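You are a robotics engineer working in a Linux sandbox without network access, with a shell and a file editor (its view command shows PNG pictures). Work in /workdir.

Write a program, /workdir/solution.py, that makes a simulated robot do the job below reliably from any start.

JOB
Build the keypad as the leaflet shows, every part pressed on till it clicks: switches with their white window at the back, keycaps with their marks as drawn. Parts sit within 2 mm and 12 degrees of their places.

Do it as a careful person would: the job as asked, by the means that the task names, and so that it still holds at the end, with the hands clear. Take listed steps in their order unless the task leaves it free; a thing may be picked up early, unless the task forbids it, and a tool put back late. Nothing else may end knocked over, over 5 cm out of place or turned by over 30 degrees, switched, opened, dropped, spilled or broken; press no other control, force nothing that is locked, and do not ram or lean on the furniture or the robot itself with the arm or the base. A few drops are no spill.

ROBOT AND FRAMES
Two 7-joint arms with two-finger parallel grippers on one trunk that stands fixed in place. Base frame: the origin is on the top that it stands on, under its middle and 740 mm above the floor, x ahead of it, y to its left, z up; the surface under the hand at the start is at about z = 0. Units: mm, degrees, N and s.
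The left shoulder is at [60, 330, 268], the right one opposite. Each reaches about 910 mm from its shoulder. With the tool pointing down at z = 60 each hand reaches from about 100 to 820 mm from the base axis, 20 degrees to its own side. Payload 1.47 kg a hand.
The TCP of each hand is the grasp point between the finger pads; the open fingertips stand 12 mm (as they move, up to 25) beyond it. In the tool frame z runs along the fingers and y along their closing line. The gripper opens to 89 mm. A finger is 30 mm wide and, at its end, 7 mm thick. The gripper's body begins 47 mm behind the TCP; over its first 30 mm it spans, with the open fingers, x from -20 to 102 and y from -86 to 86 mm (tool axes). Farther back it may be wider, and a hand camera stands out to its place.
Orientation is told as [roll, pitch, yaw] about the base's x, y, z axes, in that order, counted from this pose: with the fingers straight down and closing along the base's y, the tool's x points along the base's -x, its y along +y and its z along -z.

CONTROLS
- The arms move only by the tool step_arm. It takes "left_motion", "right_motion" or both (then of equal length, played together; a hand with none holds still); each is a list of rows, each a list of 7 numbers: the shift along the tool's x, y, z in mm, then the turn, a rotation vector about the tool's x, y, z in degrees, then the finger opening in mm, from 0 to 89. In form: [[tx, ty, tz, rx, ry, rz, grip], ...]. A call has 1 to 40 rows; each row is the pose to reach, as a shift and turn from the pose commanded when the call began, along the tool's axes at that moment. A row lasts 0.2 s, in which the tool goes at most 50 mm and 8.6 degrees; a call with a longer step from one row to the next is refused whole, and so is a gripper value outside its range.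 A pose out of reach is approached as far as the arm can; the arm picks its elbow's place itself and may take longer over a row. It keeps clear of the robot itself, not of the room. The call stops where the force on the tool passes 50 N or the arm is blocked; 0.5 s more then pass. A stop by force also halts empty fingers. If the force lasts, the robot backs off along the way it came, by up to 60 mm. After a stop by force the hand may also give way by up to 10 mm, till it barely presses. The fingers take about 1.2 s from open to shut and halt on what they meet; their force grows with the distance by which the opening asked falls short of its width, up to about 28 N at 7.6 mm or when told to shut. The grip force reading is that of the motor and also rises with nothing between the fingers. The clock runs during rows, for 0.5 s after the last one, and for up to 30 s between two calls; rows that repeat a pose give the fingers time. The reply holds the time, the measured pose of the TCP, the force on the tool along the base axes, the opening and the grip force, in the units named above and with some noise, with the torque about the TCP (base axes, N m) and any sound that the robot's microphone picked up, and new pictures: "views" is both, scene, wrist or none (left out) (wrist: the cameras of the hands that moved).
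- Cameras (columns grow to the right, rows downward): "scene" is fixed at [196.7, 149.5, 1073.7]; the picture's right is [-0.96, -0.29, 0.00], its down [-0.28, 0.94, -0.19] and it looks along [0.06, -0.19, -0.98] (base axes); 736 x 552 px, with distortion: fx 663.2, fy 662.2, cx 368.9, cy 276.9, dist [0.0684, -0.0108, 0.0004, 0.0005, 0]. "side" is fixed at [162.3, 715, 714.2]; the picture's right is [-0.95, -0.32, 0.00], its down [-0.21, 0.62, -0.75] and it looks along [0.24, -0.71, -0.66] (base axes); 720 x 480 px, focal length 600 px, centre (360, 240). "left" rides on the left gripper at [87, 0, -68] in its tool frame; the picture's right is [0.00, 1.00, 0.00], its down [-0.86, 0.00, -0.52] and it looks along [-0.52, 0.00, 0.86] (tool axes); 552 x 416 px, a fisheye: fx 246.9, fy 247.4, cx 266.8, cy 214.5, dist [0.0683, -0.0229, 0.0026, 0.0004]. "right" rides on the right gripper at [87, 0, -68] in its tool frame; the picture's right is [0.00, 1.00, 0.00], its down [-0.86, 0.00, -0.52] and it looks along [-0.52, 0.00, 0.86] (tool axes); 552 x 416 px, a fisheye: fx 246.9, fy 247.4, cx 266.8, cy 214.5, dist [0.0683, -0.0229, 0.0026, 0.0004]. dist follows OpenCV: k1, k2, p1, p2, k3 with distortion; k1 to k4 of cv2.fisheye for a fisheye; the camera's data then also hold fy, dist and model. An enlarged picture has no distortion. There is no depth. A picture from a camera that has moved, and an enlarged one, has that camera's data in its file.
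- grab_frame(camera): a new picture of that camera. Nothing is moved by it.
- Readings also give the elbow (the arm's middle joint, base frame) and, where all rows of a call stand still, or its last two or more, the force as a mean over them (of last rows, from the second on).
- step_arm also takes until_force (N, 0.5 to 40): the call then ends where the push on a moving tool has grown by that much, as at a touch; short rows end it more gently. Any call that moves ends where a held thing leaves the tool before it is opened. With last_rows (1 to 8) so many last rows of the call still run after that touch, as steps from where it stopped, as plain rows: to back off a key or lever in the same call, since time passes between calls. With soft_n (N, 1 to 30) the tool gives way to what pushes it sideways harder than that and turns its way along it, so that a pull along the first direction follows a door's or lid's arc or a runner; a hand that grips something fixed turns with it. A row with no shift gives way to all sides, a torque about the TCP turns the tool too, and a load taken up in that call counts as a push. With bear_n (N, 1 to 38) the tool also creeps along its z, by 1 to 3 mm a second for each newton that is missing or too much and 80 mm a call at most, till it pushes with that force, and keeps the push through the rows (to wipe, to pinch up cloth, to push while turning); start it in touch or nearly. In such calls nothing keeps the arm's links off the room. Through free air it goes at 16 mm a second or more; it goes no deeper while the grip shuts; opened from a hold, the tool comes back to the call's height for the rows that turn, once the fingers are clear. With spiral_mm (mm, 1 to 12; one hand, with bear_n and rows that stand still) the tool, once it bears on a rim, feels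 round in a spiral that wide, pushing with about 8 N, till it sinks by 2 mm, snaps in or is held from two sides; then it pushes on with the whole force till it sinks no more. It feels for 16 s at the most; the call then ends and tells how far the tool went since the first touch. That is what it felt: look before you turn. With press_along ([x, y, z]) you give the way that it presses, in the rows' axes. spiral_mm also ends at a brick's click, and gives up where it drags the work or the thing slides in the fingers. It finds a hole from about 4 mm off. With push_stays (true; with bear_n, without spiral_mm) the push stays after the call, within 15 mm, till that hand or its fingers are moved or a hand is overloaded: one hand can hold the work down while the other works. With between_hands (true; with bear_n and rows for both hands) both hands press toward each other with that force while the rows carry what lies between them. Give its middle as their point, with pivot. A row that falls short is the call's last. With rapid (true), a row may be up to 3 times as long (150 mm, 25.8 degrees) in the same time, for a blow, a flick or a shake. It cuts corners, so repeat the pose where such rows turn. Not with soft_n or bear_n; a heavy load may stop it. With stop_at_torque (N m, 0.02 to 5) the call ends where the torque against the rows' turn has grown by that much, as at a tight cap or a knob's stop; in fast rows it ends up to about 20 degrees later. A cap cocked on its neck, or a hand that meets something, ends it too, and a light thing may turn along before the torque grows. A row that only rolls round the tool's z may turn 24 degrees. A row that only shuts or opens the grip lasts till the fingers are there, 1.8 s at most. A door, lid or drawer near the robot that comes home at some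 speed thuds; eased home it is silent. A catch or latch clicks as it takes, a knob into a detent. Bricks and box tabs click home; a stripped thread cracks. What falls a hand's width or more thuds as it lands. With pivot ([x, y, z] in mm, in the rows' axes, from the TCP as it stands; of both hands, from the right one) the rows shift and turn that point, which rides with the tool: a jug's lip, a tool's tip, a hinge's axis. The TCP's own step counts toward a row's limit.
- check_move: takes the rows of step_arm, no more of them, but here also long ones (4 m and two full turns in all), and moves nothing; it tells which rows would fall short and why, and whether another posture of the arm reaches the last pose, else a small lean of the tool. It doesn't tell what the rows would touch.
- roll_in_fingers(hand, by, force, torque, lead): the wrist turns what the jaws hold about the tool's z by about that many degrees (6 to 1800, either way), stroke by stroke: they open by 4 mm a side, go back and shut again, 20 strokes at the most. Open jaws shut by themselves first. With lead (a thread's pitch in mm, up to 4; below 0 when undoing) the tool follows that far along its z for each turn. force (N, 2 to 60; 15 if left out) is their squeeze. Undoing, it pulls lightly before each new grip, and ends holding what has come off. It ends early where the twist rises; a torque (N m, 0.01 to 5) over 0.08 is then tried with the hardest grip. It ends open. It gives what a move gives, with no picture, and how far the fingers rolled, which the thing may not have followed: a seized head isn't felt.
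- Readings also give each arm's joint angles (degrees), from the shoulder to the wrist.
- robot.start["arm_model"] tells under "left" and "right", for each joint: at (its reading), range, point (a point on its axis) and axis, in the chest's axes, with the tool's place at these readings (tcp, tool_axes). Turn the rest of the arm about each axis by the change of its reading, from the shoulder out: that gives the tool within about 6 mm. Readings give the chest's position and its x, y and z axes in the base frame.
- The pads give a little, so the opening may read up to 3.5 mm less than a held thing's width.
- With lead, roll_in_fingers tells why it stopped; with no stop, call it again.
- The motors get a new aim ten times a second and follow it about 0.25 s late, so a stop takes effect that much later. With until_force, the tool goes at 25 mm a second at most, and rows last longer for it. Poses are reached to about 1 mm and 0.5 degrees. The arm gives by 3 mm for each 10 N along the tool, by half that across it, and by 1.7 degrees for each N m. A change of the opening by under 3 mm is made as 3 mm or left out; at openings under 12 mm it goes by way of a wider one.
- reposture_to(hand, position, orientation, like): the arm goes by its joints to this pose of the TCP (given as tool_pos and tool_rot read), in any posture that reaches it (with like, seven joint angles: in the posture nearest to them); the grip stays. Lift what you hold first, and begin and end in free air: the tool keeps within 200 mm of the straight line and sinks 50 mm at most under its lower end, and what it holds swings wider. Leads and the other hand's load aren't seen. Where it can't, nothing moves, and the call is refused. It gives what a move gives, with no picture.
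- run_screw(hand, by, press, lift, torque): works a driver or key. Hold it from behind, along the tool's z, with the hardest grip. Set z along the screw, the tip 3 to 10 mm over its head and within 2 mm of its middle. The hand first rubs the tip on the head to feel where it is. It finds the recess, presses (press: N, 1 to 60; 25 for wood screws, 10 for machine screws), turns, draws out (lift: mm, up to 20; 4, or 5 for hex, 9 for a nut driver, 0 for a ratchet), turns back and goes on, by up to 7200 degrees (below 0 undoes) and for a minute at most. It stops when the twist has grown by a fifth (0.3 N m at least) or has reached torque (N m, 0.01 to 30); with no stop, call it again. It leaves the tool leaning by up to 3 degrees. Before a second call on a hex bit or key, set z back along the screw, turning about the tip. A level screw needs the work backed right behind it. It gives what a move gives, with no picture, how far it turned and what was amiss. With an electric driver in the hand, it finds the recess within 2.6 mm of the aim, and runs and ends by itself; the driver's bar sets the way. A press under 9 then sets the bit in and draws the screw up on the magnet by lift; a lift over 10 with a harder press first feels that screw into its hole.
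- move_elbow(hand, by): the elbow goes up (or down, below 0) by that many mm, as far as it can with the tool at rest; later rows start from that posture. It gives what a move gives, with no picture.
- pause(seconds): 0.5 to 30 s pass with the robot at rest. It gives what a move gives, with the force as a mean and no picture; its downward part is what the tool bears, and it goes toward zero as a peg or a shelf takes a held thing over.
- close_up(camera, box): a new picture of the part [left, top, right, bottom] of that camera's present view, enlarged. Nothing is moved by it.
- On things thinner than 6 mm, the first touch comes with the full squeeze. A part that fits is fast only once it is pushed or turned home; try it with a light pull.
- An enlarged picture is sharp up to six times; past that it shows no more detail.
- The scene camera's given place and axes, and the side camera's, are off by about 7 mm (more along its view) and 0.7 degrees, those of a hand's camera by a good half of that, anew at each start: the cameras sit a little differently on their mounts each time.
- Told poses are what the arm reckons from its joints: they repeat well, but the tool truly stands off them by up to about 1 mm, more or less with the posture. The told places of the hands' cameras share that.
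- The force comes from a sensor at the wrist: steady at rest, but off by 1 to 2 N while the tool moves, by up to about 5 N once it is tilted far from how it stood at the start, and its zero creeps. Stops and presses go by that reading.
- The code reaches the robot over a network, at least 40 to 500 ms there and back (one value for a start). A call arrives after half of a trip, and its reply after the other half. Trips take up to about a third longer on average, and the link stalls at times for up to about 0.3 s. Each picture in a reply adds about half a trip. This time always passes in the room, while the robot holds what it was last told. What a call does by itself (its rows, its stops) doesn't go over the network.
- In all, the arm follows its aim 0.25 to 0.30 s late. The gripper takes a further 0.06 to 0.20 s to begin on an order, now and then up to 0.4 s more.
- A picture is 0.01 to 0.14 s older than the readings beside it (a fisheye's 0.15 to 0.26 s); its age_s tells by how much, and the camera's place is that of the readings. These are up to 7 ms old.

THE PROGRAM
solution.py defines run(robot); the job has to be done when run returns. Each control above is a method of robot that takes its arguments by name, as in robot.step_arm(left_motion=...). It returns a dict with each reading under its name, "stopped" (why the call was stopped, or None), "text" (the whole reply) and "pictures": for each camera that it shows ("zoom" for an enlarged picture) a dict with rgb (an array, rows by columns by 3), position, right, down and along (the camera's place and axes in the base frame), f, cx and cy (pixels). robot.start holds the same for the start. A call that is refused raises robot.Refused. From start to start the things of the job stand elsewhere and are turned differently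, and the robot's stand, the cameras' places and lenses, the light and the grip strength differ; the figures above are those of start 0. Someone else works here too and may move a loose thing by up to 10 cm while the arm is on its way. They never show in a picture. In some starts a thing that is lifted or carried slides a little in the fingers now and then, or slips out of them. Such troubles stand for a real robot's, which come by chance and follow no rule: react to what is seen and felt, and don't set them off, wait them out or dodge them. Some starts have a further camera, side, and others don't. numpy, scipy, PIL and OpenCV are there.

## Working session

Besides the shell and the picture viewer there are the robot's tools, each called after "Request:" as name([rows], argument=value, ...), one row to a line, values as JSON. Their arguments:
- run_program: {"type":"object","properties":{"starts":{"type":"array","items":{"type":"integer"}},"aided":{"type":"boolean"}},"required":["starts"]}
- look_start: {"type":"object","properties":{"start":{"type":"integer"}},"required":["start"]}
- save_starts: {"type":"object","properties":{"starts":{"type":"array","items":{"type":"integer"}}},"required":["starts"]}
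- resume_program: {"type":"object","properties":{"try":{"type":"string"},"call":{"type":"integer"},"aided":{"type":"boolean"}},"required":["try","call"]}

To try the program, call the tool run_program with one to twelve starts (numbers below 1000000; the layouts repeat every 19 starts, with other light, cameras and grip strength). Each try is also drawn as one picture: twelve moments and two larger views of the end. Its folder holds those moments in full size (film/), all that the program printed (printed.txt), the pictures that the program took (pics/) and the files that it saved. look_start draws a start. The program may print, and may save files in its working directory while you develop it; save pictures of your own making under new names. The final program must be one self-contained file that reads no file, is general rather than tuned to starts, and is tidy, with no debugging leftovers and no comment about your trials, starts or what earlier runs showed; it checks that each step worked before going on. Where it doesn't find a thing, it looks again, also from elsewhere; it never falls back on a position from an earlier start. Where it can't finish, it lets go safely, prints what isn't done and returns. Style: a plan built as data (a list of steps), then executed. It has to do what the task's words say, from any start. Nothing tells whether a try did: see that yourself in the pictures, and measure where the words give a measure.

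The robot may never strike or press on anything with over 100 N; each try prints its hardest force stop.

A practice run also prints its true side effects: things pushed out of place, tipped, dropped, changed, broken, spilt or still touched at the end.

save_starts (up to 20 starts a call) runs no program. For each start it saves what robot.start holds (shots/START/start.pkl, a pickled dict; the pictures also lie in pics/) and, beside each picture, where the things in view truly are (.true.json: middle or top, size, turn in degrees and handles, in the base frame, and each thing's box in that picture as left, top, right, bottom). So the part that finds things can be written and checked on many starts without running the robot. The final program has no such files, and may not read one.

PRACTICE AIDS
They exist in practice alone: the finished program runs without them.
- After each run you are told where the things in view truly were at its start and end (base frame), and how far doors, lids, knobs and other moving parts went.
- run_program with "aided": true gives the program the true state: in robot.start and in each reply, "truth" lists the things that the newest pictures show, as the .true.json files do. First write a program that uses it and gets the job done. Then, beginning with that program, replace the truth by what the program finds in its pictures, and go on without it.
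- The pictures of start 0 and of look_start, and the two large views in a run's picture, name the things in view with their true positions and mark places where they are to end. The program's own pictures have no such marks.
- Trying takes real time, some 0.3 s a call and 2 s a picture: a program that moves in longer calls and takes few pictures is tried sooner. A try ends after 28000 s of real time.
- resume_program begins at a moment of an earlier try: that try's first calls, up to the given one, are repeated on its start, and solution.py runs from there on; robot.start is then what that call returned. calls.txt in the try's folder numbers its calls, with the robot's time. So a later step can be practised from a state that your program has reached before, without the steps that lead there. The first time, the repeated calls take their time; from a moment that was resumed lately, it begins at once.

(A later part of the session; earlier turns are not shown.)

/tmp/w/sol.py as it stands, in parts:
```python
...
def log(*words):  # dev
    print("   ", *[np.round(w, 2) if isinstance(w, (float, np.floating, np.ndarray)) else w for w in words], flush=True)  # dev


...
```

```bash
cd /workdir; cat > dev/sum.sh <<'EOF'
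#!/bin/sh
# usage: sum.sh RUNPREFIX : troubles and oddities of each try
for d in /workdir/runs/$1*; do echo "== $(basename $d) pics $(tail -1 $d/log.txt | awk '{print $1}') surveys $(grep -c 'take_stock' $d/log.txt) handovers $(grep -c handover $d/log.txt) setdowns $(grep -c 'set down' $d/log.txt) pecks $(grep -c ' peck' $d/log.txt) combs $(grep -c ' comb ' $d/log.txt) pushes $(grep -c 'pressed False' $d/log.txt) cal $(grep calibrated $d/log.txt | awk '{printf "%s/%s ",$4,$5}')"
grep -E "Trouble|left out|refused|deviates|Error|Not done|leant|hardest" $d/log.txt | sed -e 's/  */ /g' | cut -c1-${W:-130} | awk '/hardest/{if(h++)next} {print}' | head -${N:-12}; done
EOF
chmod +x dev/sum.sh; dev/sum.sh 031
```

```text
== 031_start13 pics 355 surveys 5 handovers 1 setdowns 0 pecks 20 combs 3 pushes 1 cal 3/0.15 3/0.08 
153 Trouble: the case isn't where it was.
180 A view is left out: the blue cap slipped out of the right hand.
199 Trouble: the case isn't where it was.
232 Trouble: the case isn't where it was.
259 Trouble: the case isn't where it was.
269 A view is left out: the blue cap slipped out of the right hand.
== 031_start14 pics 268 surveys 5 handovers 1 setdowns 1 pecks 21 combs 0 pushes 0 cal 4/0.15 4/0.2 
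118 Trouble: the display slipped out of the right hand.
133 Trouble: the display slipped out of the right hand.
161 Trouble: the controller isn't as it was.
176 Trouble: the controller slipped out of the left hand.
== 031_start15 pics 321 surveys 8 handovers 0 setdowns 17 pecks 2 combs 0 pushes 0 cal 4/0.09 4/0.1 
 88 Trouble: the switch slipped out of the left hand.
116 deviates right [ 44. -0. 5. 138. -0. 43. -41.] [ 77. 0. -27. 136. 0. 44. -40.] [ 45. 0. 6. 136. -0. 44. -39.]
125 Trouble: the switch can't be got into the right grip.
143 Trouble: the switch slipped out of the right hand.
183 Trouble: the switch can't be got into the right grip.
220 Trouble: the switch can't be got into the right grip.
244 Trouble: the switch slipped out of the right hand.
296 Trouble: the switch can't be got into the right grip.
321 Trouble: the switch slipped out of the right hand.
321 Not done: the switch at -13, 2 mm from the case's middle.
321 Not done: the switch at -51, -41 mm from the case's middle.
321 Not done: the switch at -32, -41 mm from the case's middle.
== 031_start18 pics 367 surveys 8 handovers 4 setdowns 4 pecks 20 combs 1 pushes 0 cal 4/0.19 4/0.17 
134 Trouble: the display isn't as it was.
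149 Trouble: the display isn't as it was.
164 Trouble: the display isn't as it was.
198 Trouble: the red cap slipped out of the left hand.
241 Trouble: the red cap slipped out of the right hand.
301 Trouble: the green cap slipped out of the left hand.
310 REPLY right 1857 ['the right forearm leant on something, up to 50 N', 'hardest press of base, trunk or arm so far: 48 N', 'sto
310 A view is left out: the right arm was stopped on its way: stopped (right hand): the arm was blocked; the commanded pose is now
320 Trouble: the green cap slipped out of the left hand.
== 031_start6 pics 288 surveys 4 handovers 2 setdowns 4 pecks 22 combs 0 pushes 2 cal 4/0.23 4/0.14 
159 Trouble: the controller isn't home.
174 Trouble: the fingers didn't shut on the controller as they should.
231 Trouble: the yellow cap slipped out of the left hand.
== 031_start9 pics 385 surveys 6 handovers 3 setdowns 5 pecks 48 combs 0 pushes 0 cal 4/0.18 4/0.14 
 71 Trouble: the switch slipped out of the left hand.
100 REPLY left 526 ['stops so far: 1, the hardest at 54 N', 'stopped in row 2 (left hand): the force on the tool passed its limit 
108 Trouble: the switch doesn't go in.
203 Trouble: no switch is seen.
222 refused right [ 9. 15. 8. 120. 30. 65. -136.] [ 10. 24. 0. 129. 76. 96. 116.]
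308 Trouble: the grey cap slipped out of the left hand.
334 Trouble: the grey cap slipped out of the left hand.
```

```bash
cd /workdir; W=190 dev/lg 031_start15 . 84 150 | grep -v "STATE\|press\|arrived\|refit\| shut" | head -70
```

```text
 84 case 1 [-0.13 0.02 -0.01 0.01 0.11 -0.06] 29.56 0.74
 84 seated [-0.15 0.06 1.06 0.04 -1.01 0.36] 0.8
 84 ==== step switch (-12.95, 2.0, 0.0)
 84 pick left switch [193.98 54.01 9.21] 0.25 3.74 14.3 [6. 0. 2.03] [0. 0. -1.]
 87 held 13.9 [0.07 -0.19 -0.18] [0.62 0.19 -0.58] 0.84 [0.84, 0.84, 0.75]
 88 case 1 [0.1 -0.1 0.18 0.05 0.06 -0.08] 29.74 0.71
 88 REPLY left 536 ['stopped in row 3 (left hand): the held thing left the tool; the commanded pose is now the measured one']
 88 Trouble: the switch slipped out of the left hand.
 98 room -681.0 505.5 532.5 3 [((0.96), 466.0, 226.0), ((0.93), 506.0, 2.0), ((0.93), 252.0, -374.0), ((0.92), 486.0, 104.0), ((0.91), 472.0, -372.0), ((0.91), 312.0, -393.0), ((0.87), 340.0
101 inspect 3 [439.5 -132. 34.38] switch 0.78 0.05 [432.51 -123.17 37.8] 74.16 -41.11
101 ==== step switch (-12.95, 2.0, 0.0)
101 pick right switch [245.98 203.88 17.1] 0.19 8.4 14.63 [0. 0. 0.03] [0. 0. -1.]
104 held 14.4 [0.07 -0.08 0.3] [-0.17 0.09 0.18] 0.83 [0.83, 0.73, 0.83]
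104 set down [360.33 -15.1 17.25] 0.1 [0.01 0.26 1.03]
107 inspect 3 [360.33 -15.1 17.25] switch 0.84 0.08 [360.57 -15.21 16.08] 0.1 90.3
107 pick right switch [360.56 -15.21 17.23] 0.1 7.24 14.63 [0. 0. 0.03] [0. 0. -1.]
110 held 14.4 [-0.03 -0.02 -0.12] [-0.37 0.18 0.48] 0.81 [0.81, 0.81, 0.81]
110 set down [360.05 -15.18 17.33] 0.18 [0.25 -0.01 1.23]
113 inspect 3 [360.05 -15.18 17.33] switch 0.84 0.08 [360.16 -15.11 16.01] 0.21 -89.82
113 pick right switch [360.16 -15.12 17.16] 0.21 7.24 14.63 [0. 0. 0.03] [0. 0. -1.]
116 held 14.4 [0.14 -0.05 0.69] [0.19 0.13 0.06] 0.79 [0.79, 0.5, 0.78]
116 set down [330.05 -14.91 17.12] -0.03 [0.35 0.15 0.15]
116 deviates right [44. -0. 5. 138. -0. 43. -41.] [77. 0. -27. 136. 0. 44. -40.] [45. 0. 6. 136. -0. 44. -39.]
119 inspect 3 [330.05 -14.91 17.12] switch 0.85 0.07 [330.37 -14.96 16.03] 0.16 90.23
119 pick right switch [330.37 -14.96 17.18] 0.16 7.29 14.63 [0. 0. 0.03] [0. 0. -1.]
122 held 15.1 [0.04 -0.07 0.55] [4.72 -1.51 -1.43] 0.67 [0.64, 0.55, 0.63]
122 set down [330.43 -15.15 16.66] -0.5 [0.01 -0.48 2.95]
125 inspect 3 [330.43 -15.15 16.66] switch 0.84 0.08 [335.51 -15.76 15.46] 33.31 90.55
125 Trouble: the switch can't be got into the right grip.
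135 room -682.5 505.5 531.0 3 [((0.96), 466.0, 228.0), ((0.94), 252.0, -374.0), ((0.93), 472.0, -370.0), ((0.92), 310.0, -392.0), ((0.92), 506.0, 0.0), ((0.92), 486.0, 104.0), ((0.84), 340.0
138 inspect 3 [432. -138. 34.65] switch 0.5 0.0 [431.44 -124.5 34.91] 75.61 145.35
141 inspect 3 [432. -138. 34.65] switch 0.75 0.04 [432.38 -123.52 37.71] 74.07 -41.03
141 ==== step switch (-12.95, 2.0, 0.0)
141 pick right switch [336.14 -15.75 16.42] 33.31 8.13 14.63 [0. 0. 0.03] [0. 0. -1.]
143 REPLY right 948 ['stopped in row 4 (right hand): the held thing left the tool; the commanded pose is now the measured one']
143 Trouble: the switch slipped out of the right hand.
```

```bash
cd /workdir; ls; ls dev src; wc -l src/*.py; ls runs | tail -12
```

```text
bak
dev
pics
runs
shots
solution.py
src
start0
dev:
ba0.py
base.py
bench_57.pkl
bench_58.pkl
bench_59.pkl
bench_61.pkl
bench_62.pkl
bench_63.pkl
bench_64.pkl
bench_65.pkl
bench_69.pkl
bench_73.pkl
build.py
cam.py
cfg.json
corr.pkl
corrL36.npy
data.py
dispT.pkl
dog.py
e1.py
e2.py
e3.py
e4.py
ed.py
fake.py
final.py
fit_case.py
fit_case_model.py
fit_parts.py
fp2.py
fp3.py
fp4.py
fp5.py
grip.py
he_left36.npy
hook.py
lab.pkl
lay.py
lg
lk.py
lk2.py
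lk3.py
m0.png
m1.png
m2.png
m3.png
m4.png
mdl.py
mont.py
mounts.pkl
q1.py
q2.py
q3.py
q4.py
q5.py
rec.pkl
rr.py
smoke.py
st.py
sum.sh
swT.pkl
t1.py
t2.py
t_cal.py
t_col.py
t_fing.py
t_fing2.py
t_grip.py
t_ik.py
t_lab.py
t_learn.py
t_mos.py
t_near.py
t_near2.py
t_near3.py
t_near4.py
t_plot.py
t_reach.py
t_reach2.py
t_rec.py
t_rough.py
t_str.py
t_str2.py
t_sur.py
t_sv.py
v.png
v1.png
x1.py
x2.py
x3.py
x4.json
x4.py
x5.py

src:
head.txt
s1_geometry.py
s2_shape.py
s3_models.py
s4_view.py
s5_find.py
s6_arm.py
s7_bench.py
s8_grips.py
s9_build.py
    90 src/s1_geometry.py
   147 src/s2_shape.py
   118 src/s3_models.py
   176 src/s4_view.py
   305 src/s5_find.py
   495 src/s6_arm.py
   154 src/s7_bench.py
   239 src/s8_grips.py
   477 src/s9_build.py
  2201 total
030_start13
030_start14
030_start15
030_start18
030_start6
030_start9
031_start13
031_start14
031_start15
031_start18
031_start6
031_start9
```

```bash
cd /workdir; cat src/s9_build.py
```

```text
from s8_grips import *

# ----------------------------------------------------------------------------------------------
# The plan
# ----------------------------------------------------------------------------------------------


@dataclass
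class Step:
    kind: str
    place: tuple  # of the part's own origin, in the case's frame
    mouth: float  # how far above its place the part rests when it misses its hole
    inside: float  # the height above its place below which it has found its hole
    drag: float = 0.0  # the newtons that it takes to get it there


CAPS = ["red cap", "white cap", "blue cap", "yellow cap", "grey cap", "green cap"]
PLAN = [
    *[Step("switch", (*at, 0.0), 5.3, 3.7) for at in KEY_PLACES],
    Step("display", (-32.0, 44.0, 11.2), 5.5, 3.9, drag=14),
    Step("controller", (40.0, 30.0, 11.0), 5.6, 4.0, drag=14),
    *[Step(cap, (*at, 7.0), 3.4, 2.7, drag=13) for cap, at in zip(CAPS, KEY_PLACES)],
    *[Step("knob", (*at, 2.5), 10.3, 8.9) for at in SHAFT_PLACES],
]

STATIONS = {"left": [(400, 400), (250, 380), (230, 200), (420, 200), (420, 10), (230, 10)],
            "right": [(250, -380), (420, -350), (420, -170), (230, -170)]}
TRUSTED = 0.55  # the merit from which a fit counts as a sighting
ATTEMPTS = 8  # at each step
FEEL = [(0.0, 0.0)] + [tuple(p) for r, n in ((0.55, 6), (1.1, 10), (1.7, 14)) for p in circle(r, 0, n=n)[:, :2]]


def log(*words):  # dev
    print("   ", *[np.round(w, 2) if isinstance(w, (float, np.floating, np.ndarray)) else w for w in words], flush=True)  # dev


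def in_hole(step, seat, T):
    """Whether a part at T has found its hole, the right way round, though it may not be home."""
    miss = twist_between(seat, T)
    turned = tilt_of(inv(seat) @ T) if step.kind == "knob" else min(
        apart(seat, T @ S)[1] for S in [pose(), HALF_TURN][:1 + (step.kind == "blue cap")])
    return np.linalg.norm(miss[:2]) < 1.7 and -3 < miss[2] < step.inside + 0.7 and turned < 10


class Builder:
    """Carries out the plan with both arms."""

    def __init__(self, robot):
        self.bench = Bench()
        self.arms = left, right = [Arm(robot, side, self.bench) for side in STATIONS]
        left.other, right.other = right, left
        self.stand = stand_shape([arm.linkage.shoulder for arm in self.arms])
        self.todo, self.surveys = list(PLAN), 0

    # ---- Looking --------------------------------------------------------------------------------

    def overview(self, arm):
        """Pictures of an arm's half of the bench, from other places each time."""
        views = []
        for station in STATIONS[arm.side]:
            point = np.r_[station, MAT_TOP] + turn(Z, 137 * self.surveys) @ X * (30 if self.surveys else 0)
            eyes = [point + (dx, dy * np.sign(point[1]), 340) for dx, dy in ((0, 0), (60, 0), (0, -60), (60, -110))]
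            place = arm.vantage(point, eyes, arm.tool, tilts=(28,), radius=0)
            views += arm.look_from([place], point, 200, [(self.stand, pose())])
        return views

    def calibrate(self, arm):
        """Finds where an arm's camera sits, from pictures of the case and of the fingers."""
        for turned in 0, 45, 20:
            point, views = self.bench.case[:3, 3], []
            for yaw, tilt in (0, 0), (90, 25), (180, 0), (270, 20):
                found = (arm.vantage(point, [point + 230 * turn(Z, a) @ turn(Y, tilt - 26) @ Z], arm.tool, [a], (tilt,), 5)
                         for a in yaw + turned + np.array([0, 30, -30]))
                views += arm.look_from([next(filter(None, found), None)], point, 100)
            case, misfit = calibrate(arm.lens, arm.look(apply(arm.tool, Z * 10), 66), views, self.bench.case)
            log("calibrated", arm.side, len(views), misfit, case[:3, 3], yaw_of(case), tilt_of(case))  # dev
            if misfit < 0.8:
                self.bench.case, arm.lens.mat_colour = flat_pose(*case[:2, 3], PLATE_TOP, yaw_of(case)), mat_colour(views, case)
                return
            self.bench.find_case([views])
        raise Trouble(f"the {arm.side} camera can't be calibrated")

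    def views_round(self, point, radius, start=0.0, distance=205.0):
        """Pictures of a place from several sides, by the arm that gets round it best, and if need be by both."""
        plans, views = [(arm, arm.vantages_round(point, start, distance)) for arm in self.arms], []
        for arm, places in sorted(plans, key=lambda plan: 0.3 * plan[0].parked - len(plan[1])
                                  + 0.002 * abs(plan[0].linkage.shoulder[1] - point[1])):
            if len(views) < 2:
                views += arm.look_from(places, point, radius, [(CASE, self.bench.case), *self.bench.on_case()])
        return views

    def inspect(self, point):
        """Looks at a place closely and notes what lies there; true if that is a part."""
        for start in 0, 22:
            views = self.views_round(point, 38, start)
            good, kind, T, sureness = recognise(views, point) if len(views) > 1 else (0.0, None, None, 0.0)
            log("inspect", len(views), point, kind, good, sureness, *([] if T is None else [T[:3, 3], tilt_of(T), yaw_of(T)]))  # dev
            if good > TRUSTED:
                part = Part(kind, T, good, sureness)
                if self.bench.is_new(part):
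                    self.bench.loose.append(part)
                return True
            if kind is None:
                break
        return False

    def comb(self, middle):
        """Seeks the missing parts round a point by their shapes, where their colours may not stand out."""
        views, found = self.views_round(middle, 110, 10 * self.surveys, 240), []
        for offset in np.mgrid[-81:82:18, -81:82:18, 0:1].reshape(3, -1).T:
            point = (middle + offset) * (1, 1, 0) + Z * (self.bench.level_at(middle + offset) + 7)
            stages = [Stage(view, point) for view in views]
            for kind in likely_kinds(stages, self.missing()) if len(views) > 1 else []:
                (score, T), = rough_poses(stages, point, kind, 1)
                part = Part(kind, fit_pose(views, SHAPES[kind], T, FINE))
                if self.bench.is_new(part):
                    found.append((merit(views, kind, part.pose), part))
        found.sort(key=lambda fit: -fit[0])
        log("comb", middle, [(round(good, 2), part.kind, part.centre.round()) for good, part in found[:4]])  # dev
        for good, part in found[:4]:
            if good > TRUSTED - 0.1 and part.kind in self.missing() and self.bench.is_new(part):
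                self.inspect(part.centre)

    def missing(self):
        """The kinds of which fewer parts are known than the plan still needs."""
        known = [part.kind for part in self.bench.loose + [arm.held for arm in self.arms if arm.held]]
        needed = [step.kind for step in self.todo]
        return {kind for kind in needed if known.count(kind) < needed.count(kind)}

    def take_stock(self):
        """Finds the case, what stands round it and every loose part."""
        bench = self.bench
        halves = [self.overview(arm) for arm in sorted(self.arms, key=lambda arm: arm.parked)]
        views, self.surveys = sum(halves, []), self.surveys + 1
        if not bench.find_case(halves):
            raise Trouble("the case isn't seen")
        for arm in sorted(self.arms, key=lambda arm: arm.parked):
            if arm.lens.mat_colour is None:
                self.calibrate(arm)
        bench.find_fixtures(views)
        if MAT not in bench.fixtures:
            raise Trouble("the mat isn't seen")
        strays = bench.strays(views, bench.measure_room(views))
        log("room", bench.right, bench.left, bench.far, len(bench.fixtures), [(round(s, 2), *p[:2].round().tolist()) for s, p in strays[:24]])  # dev

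        def near(part, point, reach):
            return np.linalg.norm((part.centre - point)[:2]) < reach * part.shape.radius

        bench.loose = [part for part in bench.loose if any(s > 0.06 and near(part, p, 0.75) for s, p in strays)]
        bench.lumps = []
        for strong in True, False:
            queue = [point for strength, point in strays[:30] if strength > 0.03 and (strength > 0.35) == strong]
            for point in sorted(queue, key=lambda p: -p[1]) if strong else queue:
                if (strong or self.missing()) and not any(near(part, point, 1.0) for part in bench.loose):
                    if not self.inspect(point) and strong:
                        bench.lumps.append(point)
        for point in [*bench.falls[:-3:-1], bench.case[:3, 3], *[T[:3, 3] for T in bench.fixtures.values()]]:
            if self.todo[0].kind in self.missing() - {part.kind for part in bench.loose}:
                self.comb(point * (1, 1, 0) + Z * bench.level_at(point))

    def measure_case(self, views):
        """Puts the case where these views show it."""
        bench = self.bench
        for view in views:
            view.blockers += bench.on_case()
        T = fit_pose(views, CASE, bench.case, WIDE[1:] + (0.2, 0.2), bench.case, (9, 9, 2, 0.1, 0.1, 3))
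        support = edge_support(views, CASE, T, 0.4)
        log("case", len(views), twist_between(bench.case, T), T[2, 3], support)  # dev
        if support < 0.5:
            raise Trouble("the case isn't where it was")
        bench.case = T

    def measure_held(self, arm):
        """Finds how the part sits between the fingers; false if the picture doesn't bear that out."""
        part = arm.held
        before = arm.tool @ part.pose
        views = [arm.look(apply(before, part.shape.centre), part.shape.radius + 12)]
        spread, fits = np.r_[0.4 + 0.6 * before[2, :3] ** 2, 1, 1, 1], []
        for way, angle in itertools.product((0, -1.2, 1.2, 2.5, 4, 6), (0, -2.5, 2.5, -6, 6, -13, 13)):
            T = shifted(before, -Z * way) @ pose(turn(part.pose[1, :3], angle))
            T = fit_pose(views, part.shape, T, FINE, T, spread * (1, 1, 1, *[3 if abs(angle) > 3 else 1] * 3))
            moved, turned = apart(T, before)
            fits.append((merit(views, part.kind, T) - 0.012 * min(moved, 3) - 0.01 * min(turned, 5), T))
        good, T = max(fits, key=lambda fit: fit[0])
        log("held", arm.gap, (inv(arm.tool) @ T - part.pose)[:3, 3], turn_of((inv(arm.tool) @ T @ inv(part.pose))[:3, :3]), good, [round(float(f[0]), 2) for f in fits[:15:7]])  # dev
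        T, part.sureness = turned_to_marks(views, part, T)
        part.pose = inv(arm.tool) @ T
        return good > 0.4

    # ---- Handling -------------------------------------------------------------------------------

    def take(self, grasp, blockers=()):
        """Looks at a part from two places close by, and shuts the fingers on it."""
        arm, part, hold = grasp.arm, grasp.part, grasp.hold
        arm.set_fingers(grasp.width + 2 * PLAY)
        goal, views = part.pose @ hold, []
        asides = sorted([goal @ pose(p=(0, y, -75)) for y in (-50, 50)], key=lambda T: -T[2, 3]) + [goal @ pose(p=-75 * Z)]
        beside = arm.other.joints if blockers else REST
        first = next((T for T in asides if arm.reaches(T, grasp.joints, beside)), goal @ pose(p=-45 * Z))
        arm.go(first, grasp.joints, alone=not blockers)
        views.append(arm.look(part.centre, part.shape.radius + 14, blockers))
        arm.reach(goal @ pose(p=-38 * Z))
        views.append(arm.look(part.centre, part.shape.radius + 14, blockers))
        good, T = polished(views, part.kind, part.pose)
        distance, angle = apart(T, part.pose)
        log("refit", good, merit(views[1:], part.kind, T), twist_between(part.pose, T))  # dev
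        if min(good, merit(views[1:], part.kind, T)) < TRUSTED - 0.1 or distance > 6 or (angle > 12 and part.kind != "knob"):
            raise Trouble(f"the {part.kind} isn't as it was")
        if part.kind == "knob":
            T = T @ pose(turn(Z, -twist_between(part.pose, T)[5]))
        goal = T @ hold
        T, sureness = turned_to_marks(views, part, T)
        self.bench.failed_grips.append(goal)
        arm.reach(goal @ pose(p=-12 * Z), rest=0)
        arm.move(goal, step=3, until_force=5)
        log("arrived", twist_between(goal, arm.tool), arm.force)  # dev
        if apart(arm.tool, goal)[0] > 2.5:
            arm.move(goal @ pose(p=-30 * Z))
            raise Trouble(f"the fingers met something at the {part.kind}")
        arm.settle(goal)
        open_at = arm.tool
        arm.set_fingers(0.0)
        log("shut", twist_between(goal, open_at), arm.gap, grasp.width, arm.force)  # dev
        if not (grasp.width - 3 if grasp.firm else 4) < arm.gap < np.ptp(part.shape.corners @ hold[:3, 1]) + 1.5:
            arm.set_fingers(max(arm.gap, grasp.width) + 2 * PLAY)
            arm.move(goal @ pose(p=-30 * Z))
            raise Trouble(f"the fingers didn't shut on the {part.kind} as they should")
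        held = shifted(inv(open_at) @ T, -Y * (inv(open_at) @ goal)[1, 3])
        arm.held = Part(part.kind, held, good, sureness)
        self.bench.failed_grips.pop()

    def pick(self, grasp):
        self.bench.loose.remove(grasp.part)
        log("pick", grasp.arm.side, grasp.part.kind, grasp.part.centre, tilt_of(grasp.part.pose), grasp.cost, grasp.width, apply(grasp.hold, Z * 25.3), grasp.hold[:3, 2])  # dev
        self.take(grasp)
        grasp.arm.move(shifted(grasp.arm.aim, Z * 12), step=4, rest=0)
        grasp.arm.reach(above(grasp.arm.aim))

    def let_go(self, arm):
        """Opens the fingers and draws them straight back."""
        arm.held = None
        arm.set_fingers(arm.gap + 2 * PLAY)
        arm.move(arm.aim @ pose(p=-10 * Z), step=5, rest=0)
        arm.move(arm.aim @ pose(p=-35 * Z))

    def set_down(self, arm, place, joints):
        """Lowers the part in hand to that pose until it touches, and leaves it there."""
        goal = place @ inv(arm.held.pose)
        arm.go(shifted(goal, Z * 20), joints)
        arm.move(shifted(goal, Z * 2.5), step=4, until_force=5)
        for _ in range(8):
            free = arm.force[2]
            arm.move(shifted(arm.aim, -Z * 0.7), rest=2)
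            if arm.force[2] > free + 0.5:
                break
        centre = apply(arm.tool @ arm.held.pose, arm.held.shape.centre)
        log("set down", centre, arm.tool[2, 3] - goal[2, 3], arm.force)  # dev
        self.let_go(arm)
        return centre

    def hand_over(self, giver, T, joints, grasp):
        """The giver holds its part out at T; the other hand takes it."""
        log("handover", giver.side, T[:3, 2], grasp.width, apply(grasp.hold, Z * 25.3), grasp.hold[:3, 2])  # dev
        giver.go(T, joints)
        self.measure_held(giver)
        grasp.part.pose, grasp.part.sureness = giver.tool @ giver.held.pose, giver.held.sureness
        self.take(grasp, [(hand_shape(giver.gap), giver.tool)])
        self.let_go(giver)
        giver.park()

    def put_back(self, arm):
        """Lays the part in hand on the mat, upright if it can be and else as the hand finds easiest."""
        part = arm.held
        places = standing_places(self.bench, part.kind, 3)
        lying = [pose(R @ part.pose[:3, :3], T[:3, 3]) for T in places for R in [T[:3, :3] @ DOWN]]
        for T in lying:
            lowest = np.vstack([apply(T, part.shape.corners), apply(T @ inv(part.pose), finger_points(arm.gap)) - Z])
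            T[2, 3] += MAT_TOP - lowest[:, 2].min()
        found = plan_placing(arm, places) or plan_placing(arm, lying)
        if not found:
            raise Trouble(f"there is no place to lay the {part.kind} down")
        return self.set_down(arm, *found)

    def seats(self, step):
        """The poses in which the part may be fitted."""
        turned = symmetries(step.kind)[::3] if step.kind == "knob" else [pose()]
        return [self.bench.case @ pose(p=step.place) @ S for S in turned]

    def pick_one(self, step):
        """Picks up a part for the step or, if all are hemmed in, makes room."""
        parts = sorted((part for part in self.bench.loose if part.kind == step.kind), key=lambda part: -part.merit)
        parts = parts[:sum(other.kind == step.kind for other in self.todo)]
        if not parts:
            raise Trouble(f"no {step.kind} is seen")
        grasp = (plan_pick(self.bench, self.arms, parts, self.seats(step)[::2])
                 or next(filter(None, (plan_clearing(self.bench, self.arms, part) for part in parts)), None))
        if not grasp:
            raise Trouble(f"no {step.kind} can be gripped")
        self.pick(grasp)
        if not grasp.firm:
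            self.inspect(self.put_back(grasp.arm))

    def fetch(self, step):
        """Gets a part into a hand in such a way that it can be fitted: gives the arm, the seat and the posture."""
        for _ in range(8):
            arm = next((arm for arm in self.arms if arm.held), None)
            if arm is None:
                self.pick_one(step)
                continue
            sound = self.measure_held(arm) and arm.held.kind == step.kind
            plumb = sound and -arm.held.pose[2, 2] > math.cos(math.radians(20))
            found = plan_placing(arm, self.seats(step)) if plumb else None
            if found:
                return arm, *found
            upright = plan_placing(arm, standing_places(self.bench, step.kind, 3)) if sound else None
            meeting = plan_handover(self.bench, arm, self.seats(step)[::2]) if sound and not upright else None
            if meeting:
                self.hand_over(arm, *meeting)
            else:
                self.inspect(self.put_back(arm))
        raise Trouble(f"the {step.kind} can't be got into the right grip")

    # ---- Fitting --------------------------------------------------------------------------------

    def press(self, arm, down, most, depth):
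        """Pushes along down, giving way sideways, until a click, so many newtons or so many mm. True for a click."""
        clicks, free, start = arm.clicks, arm.force, arm.tool[:3, 3]
        for _ in range(30):
            force = arm.force - free
            push, sunk = -force @ down, (arm.tool[:3, 3] - start) @ down
            log("press", sunk, push, force + push * down)  # dev
            if arm.clicks > clicks or push > most or sunk > depth or not arm.move(
                    shifted(arm.aim, down + 0.12 * (force + push * down)), rest=2):
                break
        log("pressed", arm.clicks > clicks, (arm.tool[:3, 3] - start) @ down, arm.force - free)  # dev
        arm.move(pose(arm.aim[:3, :3], arm.tool[:3, 3]))
        return arm.clicks > clicks

    def insert(self, step, arm, seat, joints):
        """Brings the part in hand over its seat, feels for the hole and pushes it in. True for a click."""
        in_case, clicks = inv(self.bench.case) @ seat, arm.clicks

        def tool_at(offset, height):
            seat = self.bench.case @ in_case
            aside = arm.tool[:3, :2] @ offset
            return shifted(seat @ pose(p=Z * height) @ inv(arm.held.pose), aside)

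        def height():
            return (inv(self.bench.case @ in_case) @ arm.tool @ arm.held.pose)[2, 3]

        def view_of_case(point, radius):
            return arm.look(point, radius, [(arm.held.shape, arm.tool @ arm.held.pose)])

        arm.go(above(tool_at(FEEL[0], 0), 10), joints)
        high = view_of_case(self.bench.case[:3, 3], 100)
        self.measure_case([high])
        for k, offset in enumerate(FEEL[::3] if step.drag else FEEL):
            if k % (1 if step.drag else 7) == 0:
                arm.reach(tool_at(FEEL[0], step.mouth + 7))
                if not self.measure_held(arm):
                    raise Trouble(f"the {step.kind} has shifted in the fingers")
                self.measure_case([high] * (k == 0) + [view_of_case(seat[:3, 3], 60)])
            arm.move(tool_at(offset, step.mouth + 1.2))
            arm.settle(tool_at(offset, step.mouth + 1.2), 0.2)
            free, lead, down = arm.force, arm.aim[:3, 3] - arm.tool[:3, 3], -self.bench.case[:3, 2]
            off = twist_between(tool_at(FEEL[0], step.mouth + 1.2), arm.tool)[:2]  # dev
            if step.drag:
                arm.bear(down, step.drag, 8, soft_n=1)
            else:
                arm.move(shifted(tool_at(offset, step.mouth - 2.3), lead), step=0.8, rest=2)
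            log("peck", np.array(offset), off, twist_between(tool_at(FEEL[0], height()), arm.tool), height(), (arm.force - free) @ arm.tool[:3, :3], arm.clicks - clicks)  # dev
            if arm.clicks > clicks or (not step.drag and height() < step.inside and arm.force[2] - free[2] < 3):
                break
            if step.drag and height() < step.inside and self.measure_held(arm) and height() < step.inside + 0.7:
                break
            arm.move(shifted(arm.aim, Z * 3.5), rest=0)
        else:
            raise Trouble(f"the {step.kind} doesn't go in")
        if step.drag and arm.clicks == clicks:
            arm.bear(down, step.drag + 3, 9)
        elif arm.clicks == clicks:
            if height() > 3:
                arm.move(shifted(arm.aim, down * (height() - 2)), step=1, rest=2, until_force=5)
            self.press(arm, down, 17, height() + 2)
        log("height", height(), twist_between(tool_at(FEEL[0], height()), arm.tool)[:2], arm.clicks - clicks)  # dev
        self.let_go(arm)
        return arm.clicks > clicks

    def proud(self, step, part):
        """How far a part stands above its place."""
        return (inv(self.bench.case) @ part.pose)[2, 3] - step.place[2]

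    def push_home(self, step, part, most):
        """Presses on a part in its seat with the shut fingers' tips. Gives the arm, and whether it clicked."""
        seat = self.bench.case @ pose(p=step.place)
        top = max(solid.corners[:, 2].max() for solid in part.shape.solids if np.abs(solid.corners[:, 0]).min() < 8)
        goals = [seat @ pose(turn(Z, yaw) @ DOWN, push_line(step.kind) + Z * (top + fingertip(0))) for yaw in (90, 270)]
        choices = [(cost + arm.parked, joints, arm, T) for arm in self.arms for T in goals for cost, joints in [effort(arm, T, 0)]]
        _, joints, arm, goal = min(choices, key=lambda choice: choice[0])
        if joints is None:
            raise Trouble(f"no hand reaches the {step.kind}")
        proud = max(0.0, self.proud(step, part))
        arm.set_fingers(0.0)
        arm.go(goal @ pose(p=-Z * (proud + 10)), joints)
        arm.move(goal @ pose(p=-Z * (proud + 1.5)), step=3, rest=2)
        clicked = self.press(arm, goal[:3, 2], most, proud + 4.5)
        arm.reach(goal @ pose(p=-45 * Z))
        return arm, clicked

    def look_at_seat(self, step, arm, clicked):
        """The part as it sits in its seat, or None."""
        seat, shape = self.bench.case @ pose(p=step.place), SHAPES[step.kind]
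        arm.opening = 60.0
        arm.reach(arm.aim)
        views = [arm.look(apply(seat, shape.centre), shape.radius + 25, [(CASE, self.bench.case), *self.bench.on_case()])]
        self.measure_case([arm.look(seat[:3, 3], 70, [(shape, seat)])])
        seat = self.bench.case @ pose(p=step.place)
        T, _ = best_fit(views, shape, [seat @ pose(p=Z * z) for z in (0, 2, 4)], FINE, (0.3, 0.3, 4, 3, 3, 3))
        good = merit(views, step.kind, T)
        log("seated", twist_between(seat, T), good)  # dev
        seen = good > TRUSTED + (-0.1 if clicked else 0.05)
        return Part(step.kind, T) if seen and in_hole(step, seat, T) else None

    def fit(self, step):
        """One attempt at a step."""
        seat = self.bench.case @ pose(p=step.place)
        part = next((part for part in self.bench.loose if part.kind == step.kind and in_hole(step, seat, part.pose)), None)
        clicked = False
        if part:
            self.bench.loose.remove(part)
        else:
            arm, *target = self.fetch(step)
            clicked = self.insert(step, arm, *target)
            part = self.look_at_seat(step, arm, clicked)
        for _ in range(2):
            if part and (not clicked or self.proud(step, part) > 1.1):
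                arm, heard = self.push_home(step, part, 15 if clicked else 32)
                clicked = clicked or heard
                part = self.look_at_seat(step, arm, clicked)
        if not part or self.proud(step, part) > (2.5 if clicked else 1.5):
            raise Trouble(f"the {step.kind} isn't home")
        self.bench.fitted.append(Part(step.kind, pose(p=step.place)))

    def build(self):
        """Works through the plan; after any trouble it takes stock anew before it tries again."""
        failures, unsure = 0, True
        while self.todo and failures < ATTEMPTS:
            try:
                if unsure:
                    self.take_stock()
                log("==== step", self.todo[0].kind, self.todo[0].place)  # dev
                self.fit(self.todo[0])
                self.todo.pop(0)
                failures, unsure = 0, False
            except Trouble as trouble:
                print(f"Trouble: {trouble}.")
                failures, unsure = failures + 1, True

    def finish(self):
        """Lays down what is still held, and takes the hands away."""
        for arm in sorted(self.arms, key=lambda arm: not arm.held):
            try:
                if arm.held:
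                    self.put_back(arm)
                arm.park()
            except Trouble as trouble:
                print(f"Trouble: {trouble}.")


def run(robot):
    builder = Builder(robot)
    builder.build()
    builder.finish()
    for step in builder.todo:
        print(f"Not done: the {step.kind} at {step.place[0]:.0f}, {step.place[1]:.0f} mm from the case's middle.")
    if not builder.todo:
        print("The keypad is built.")
```

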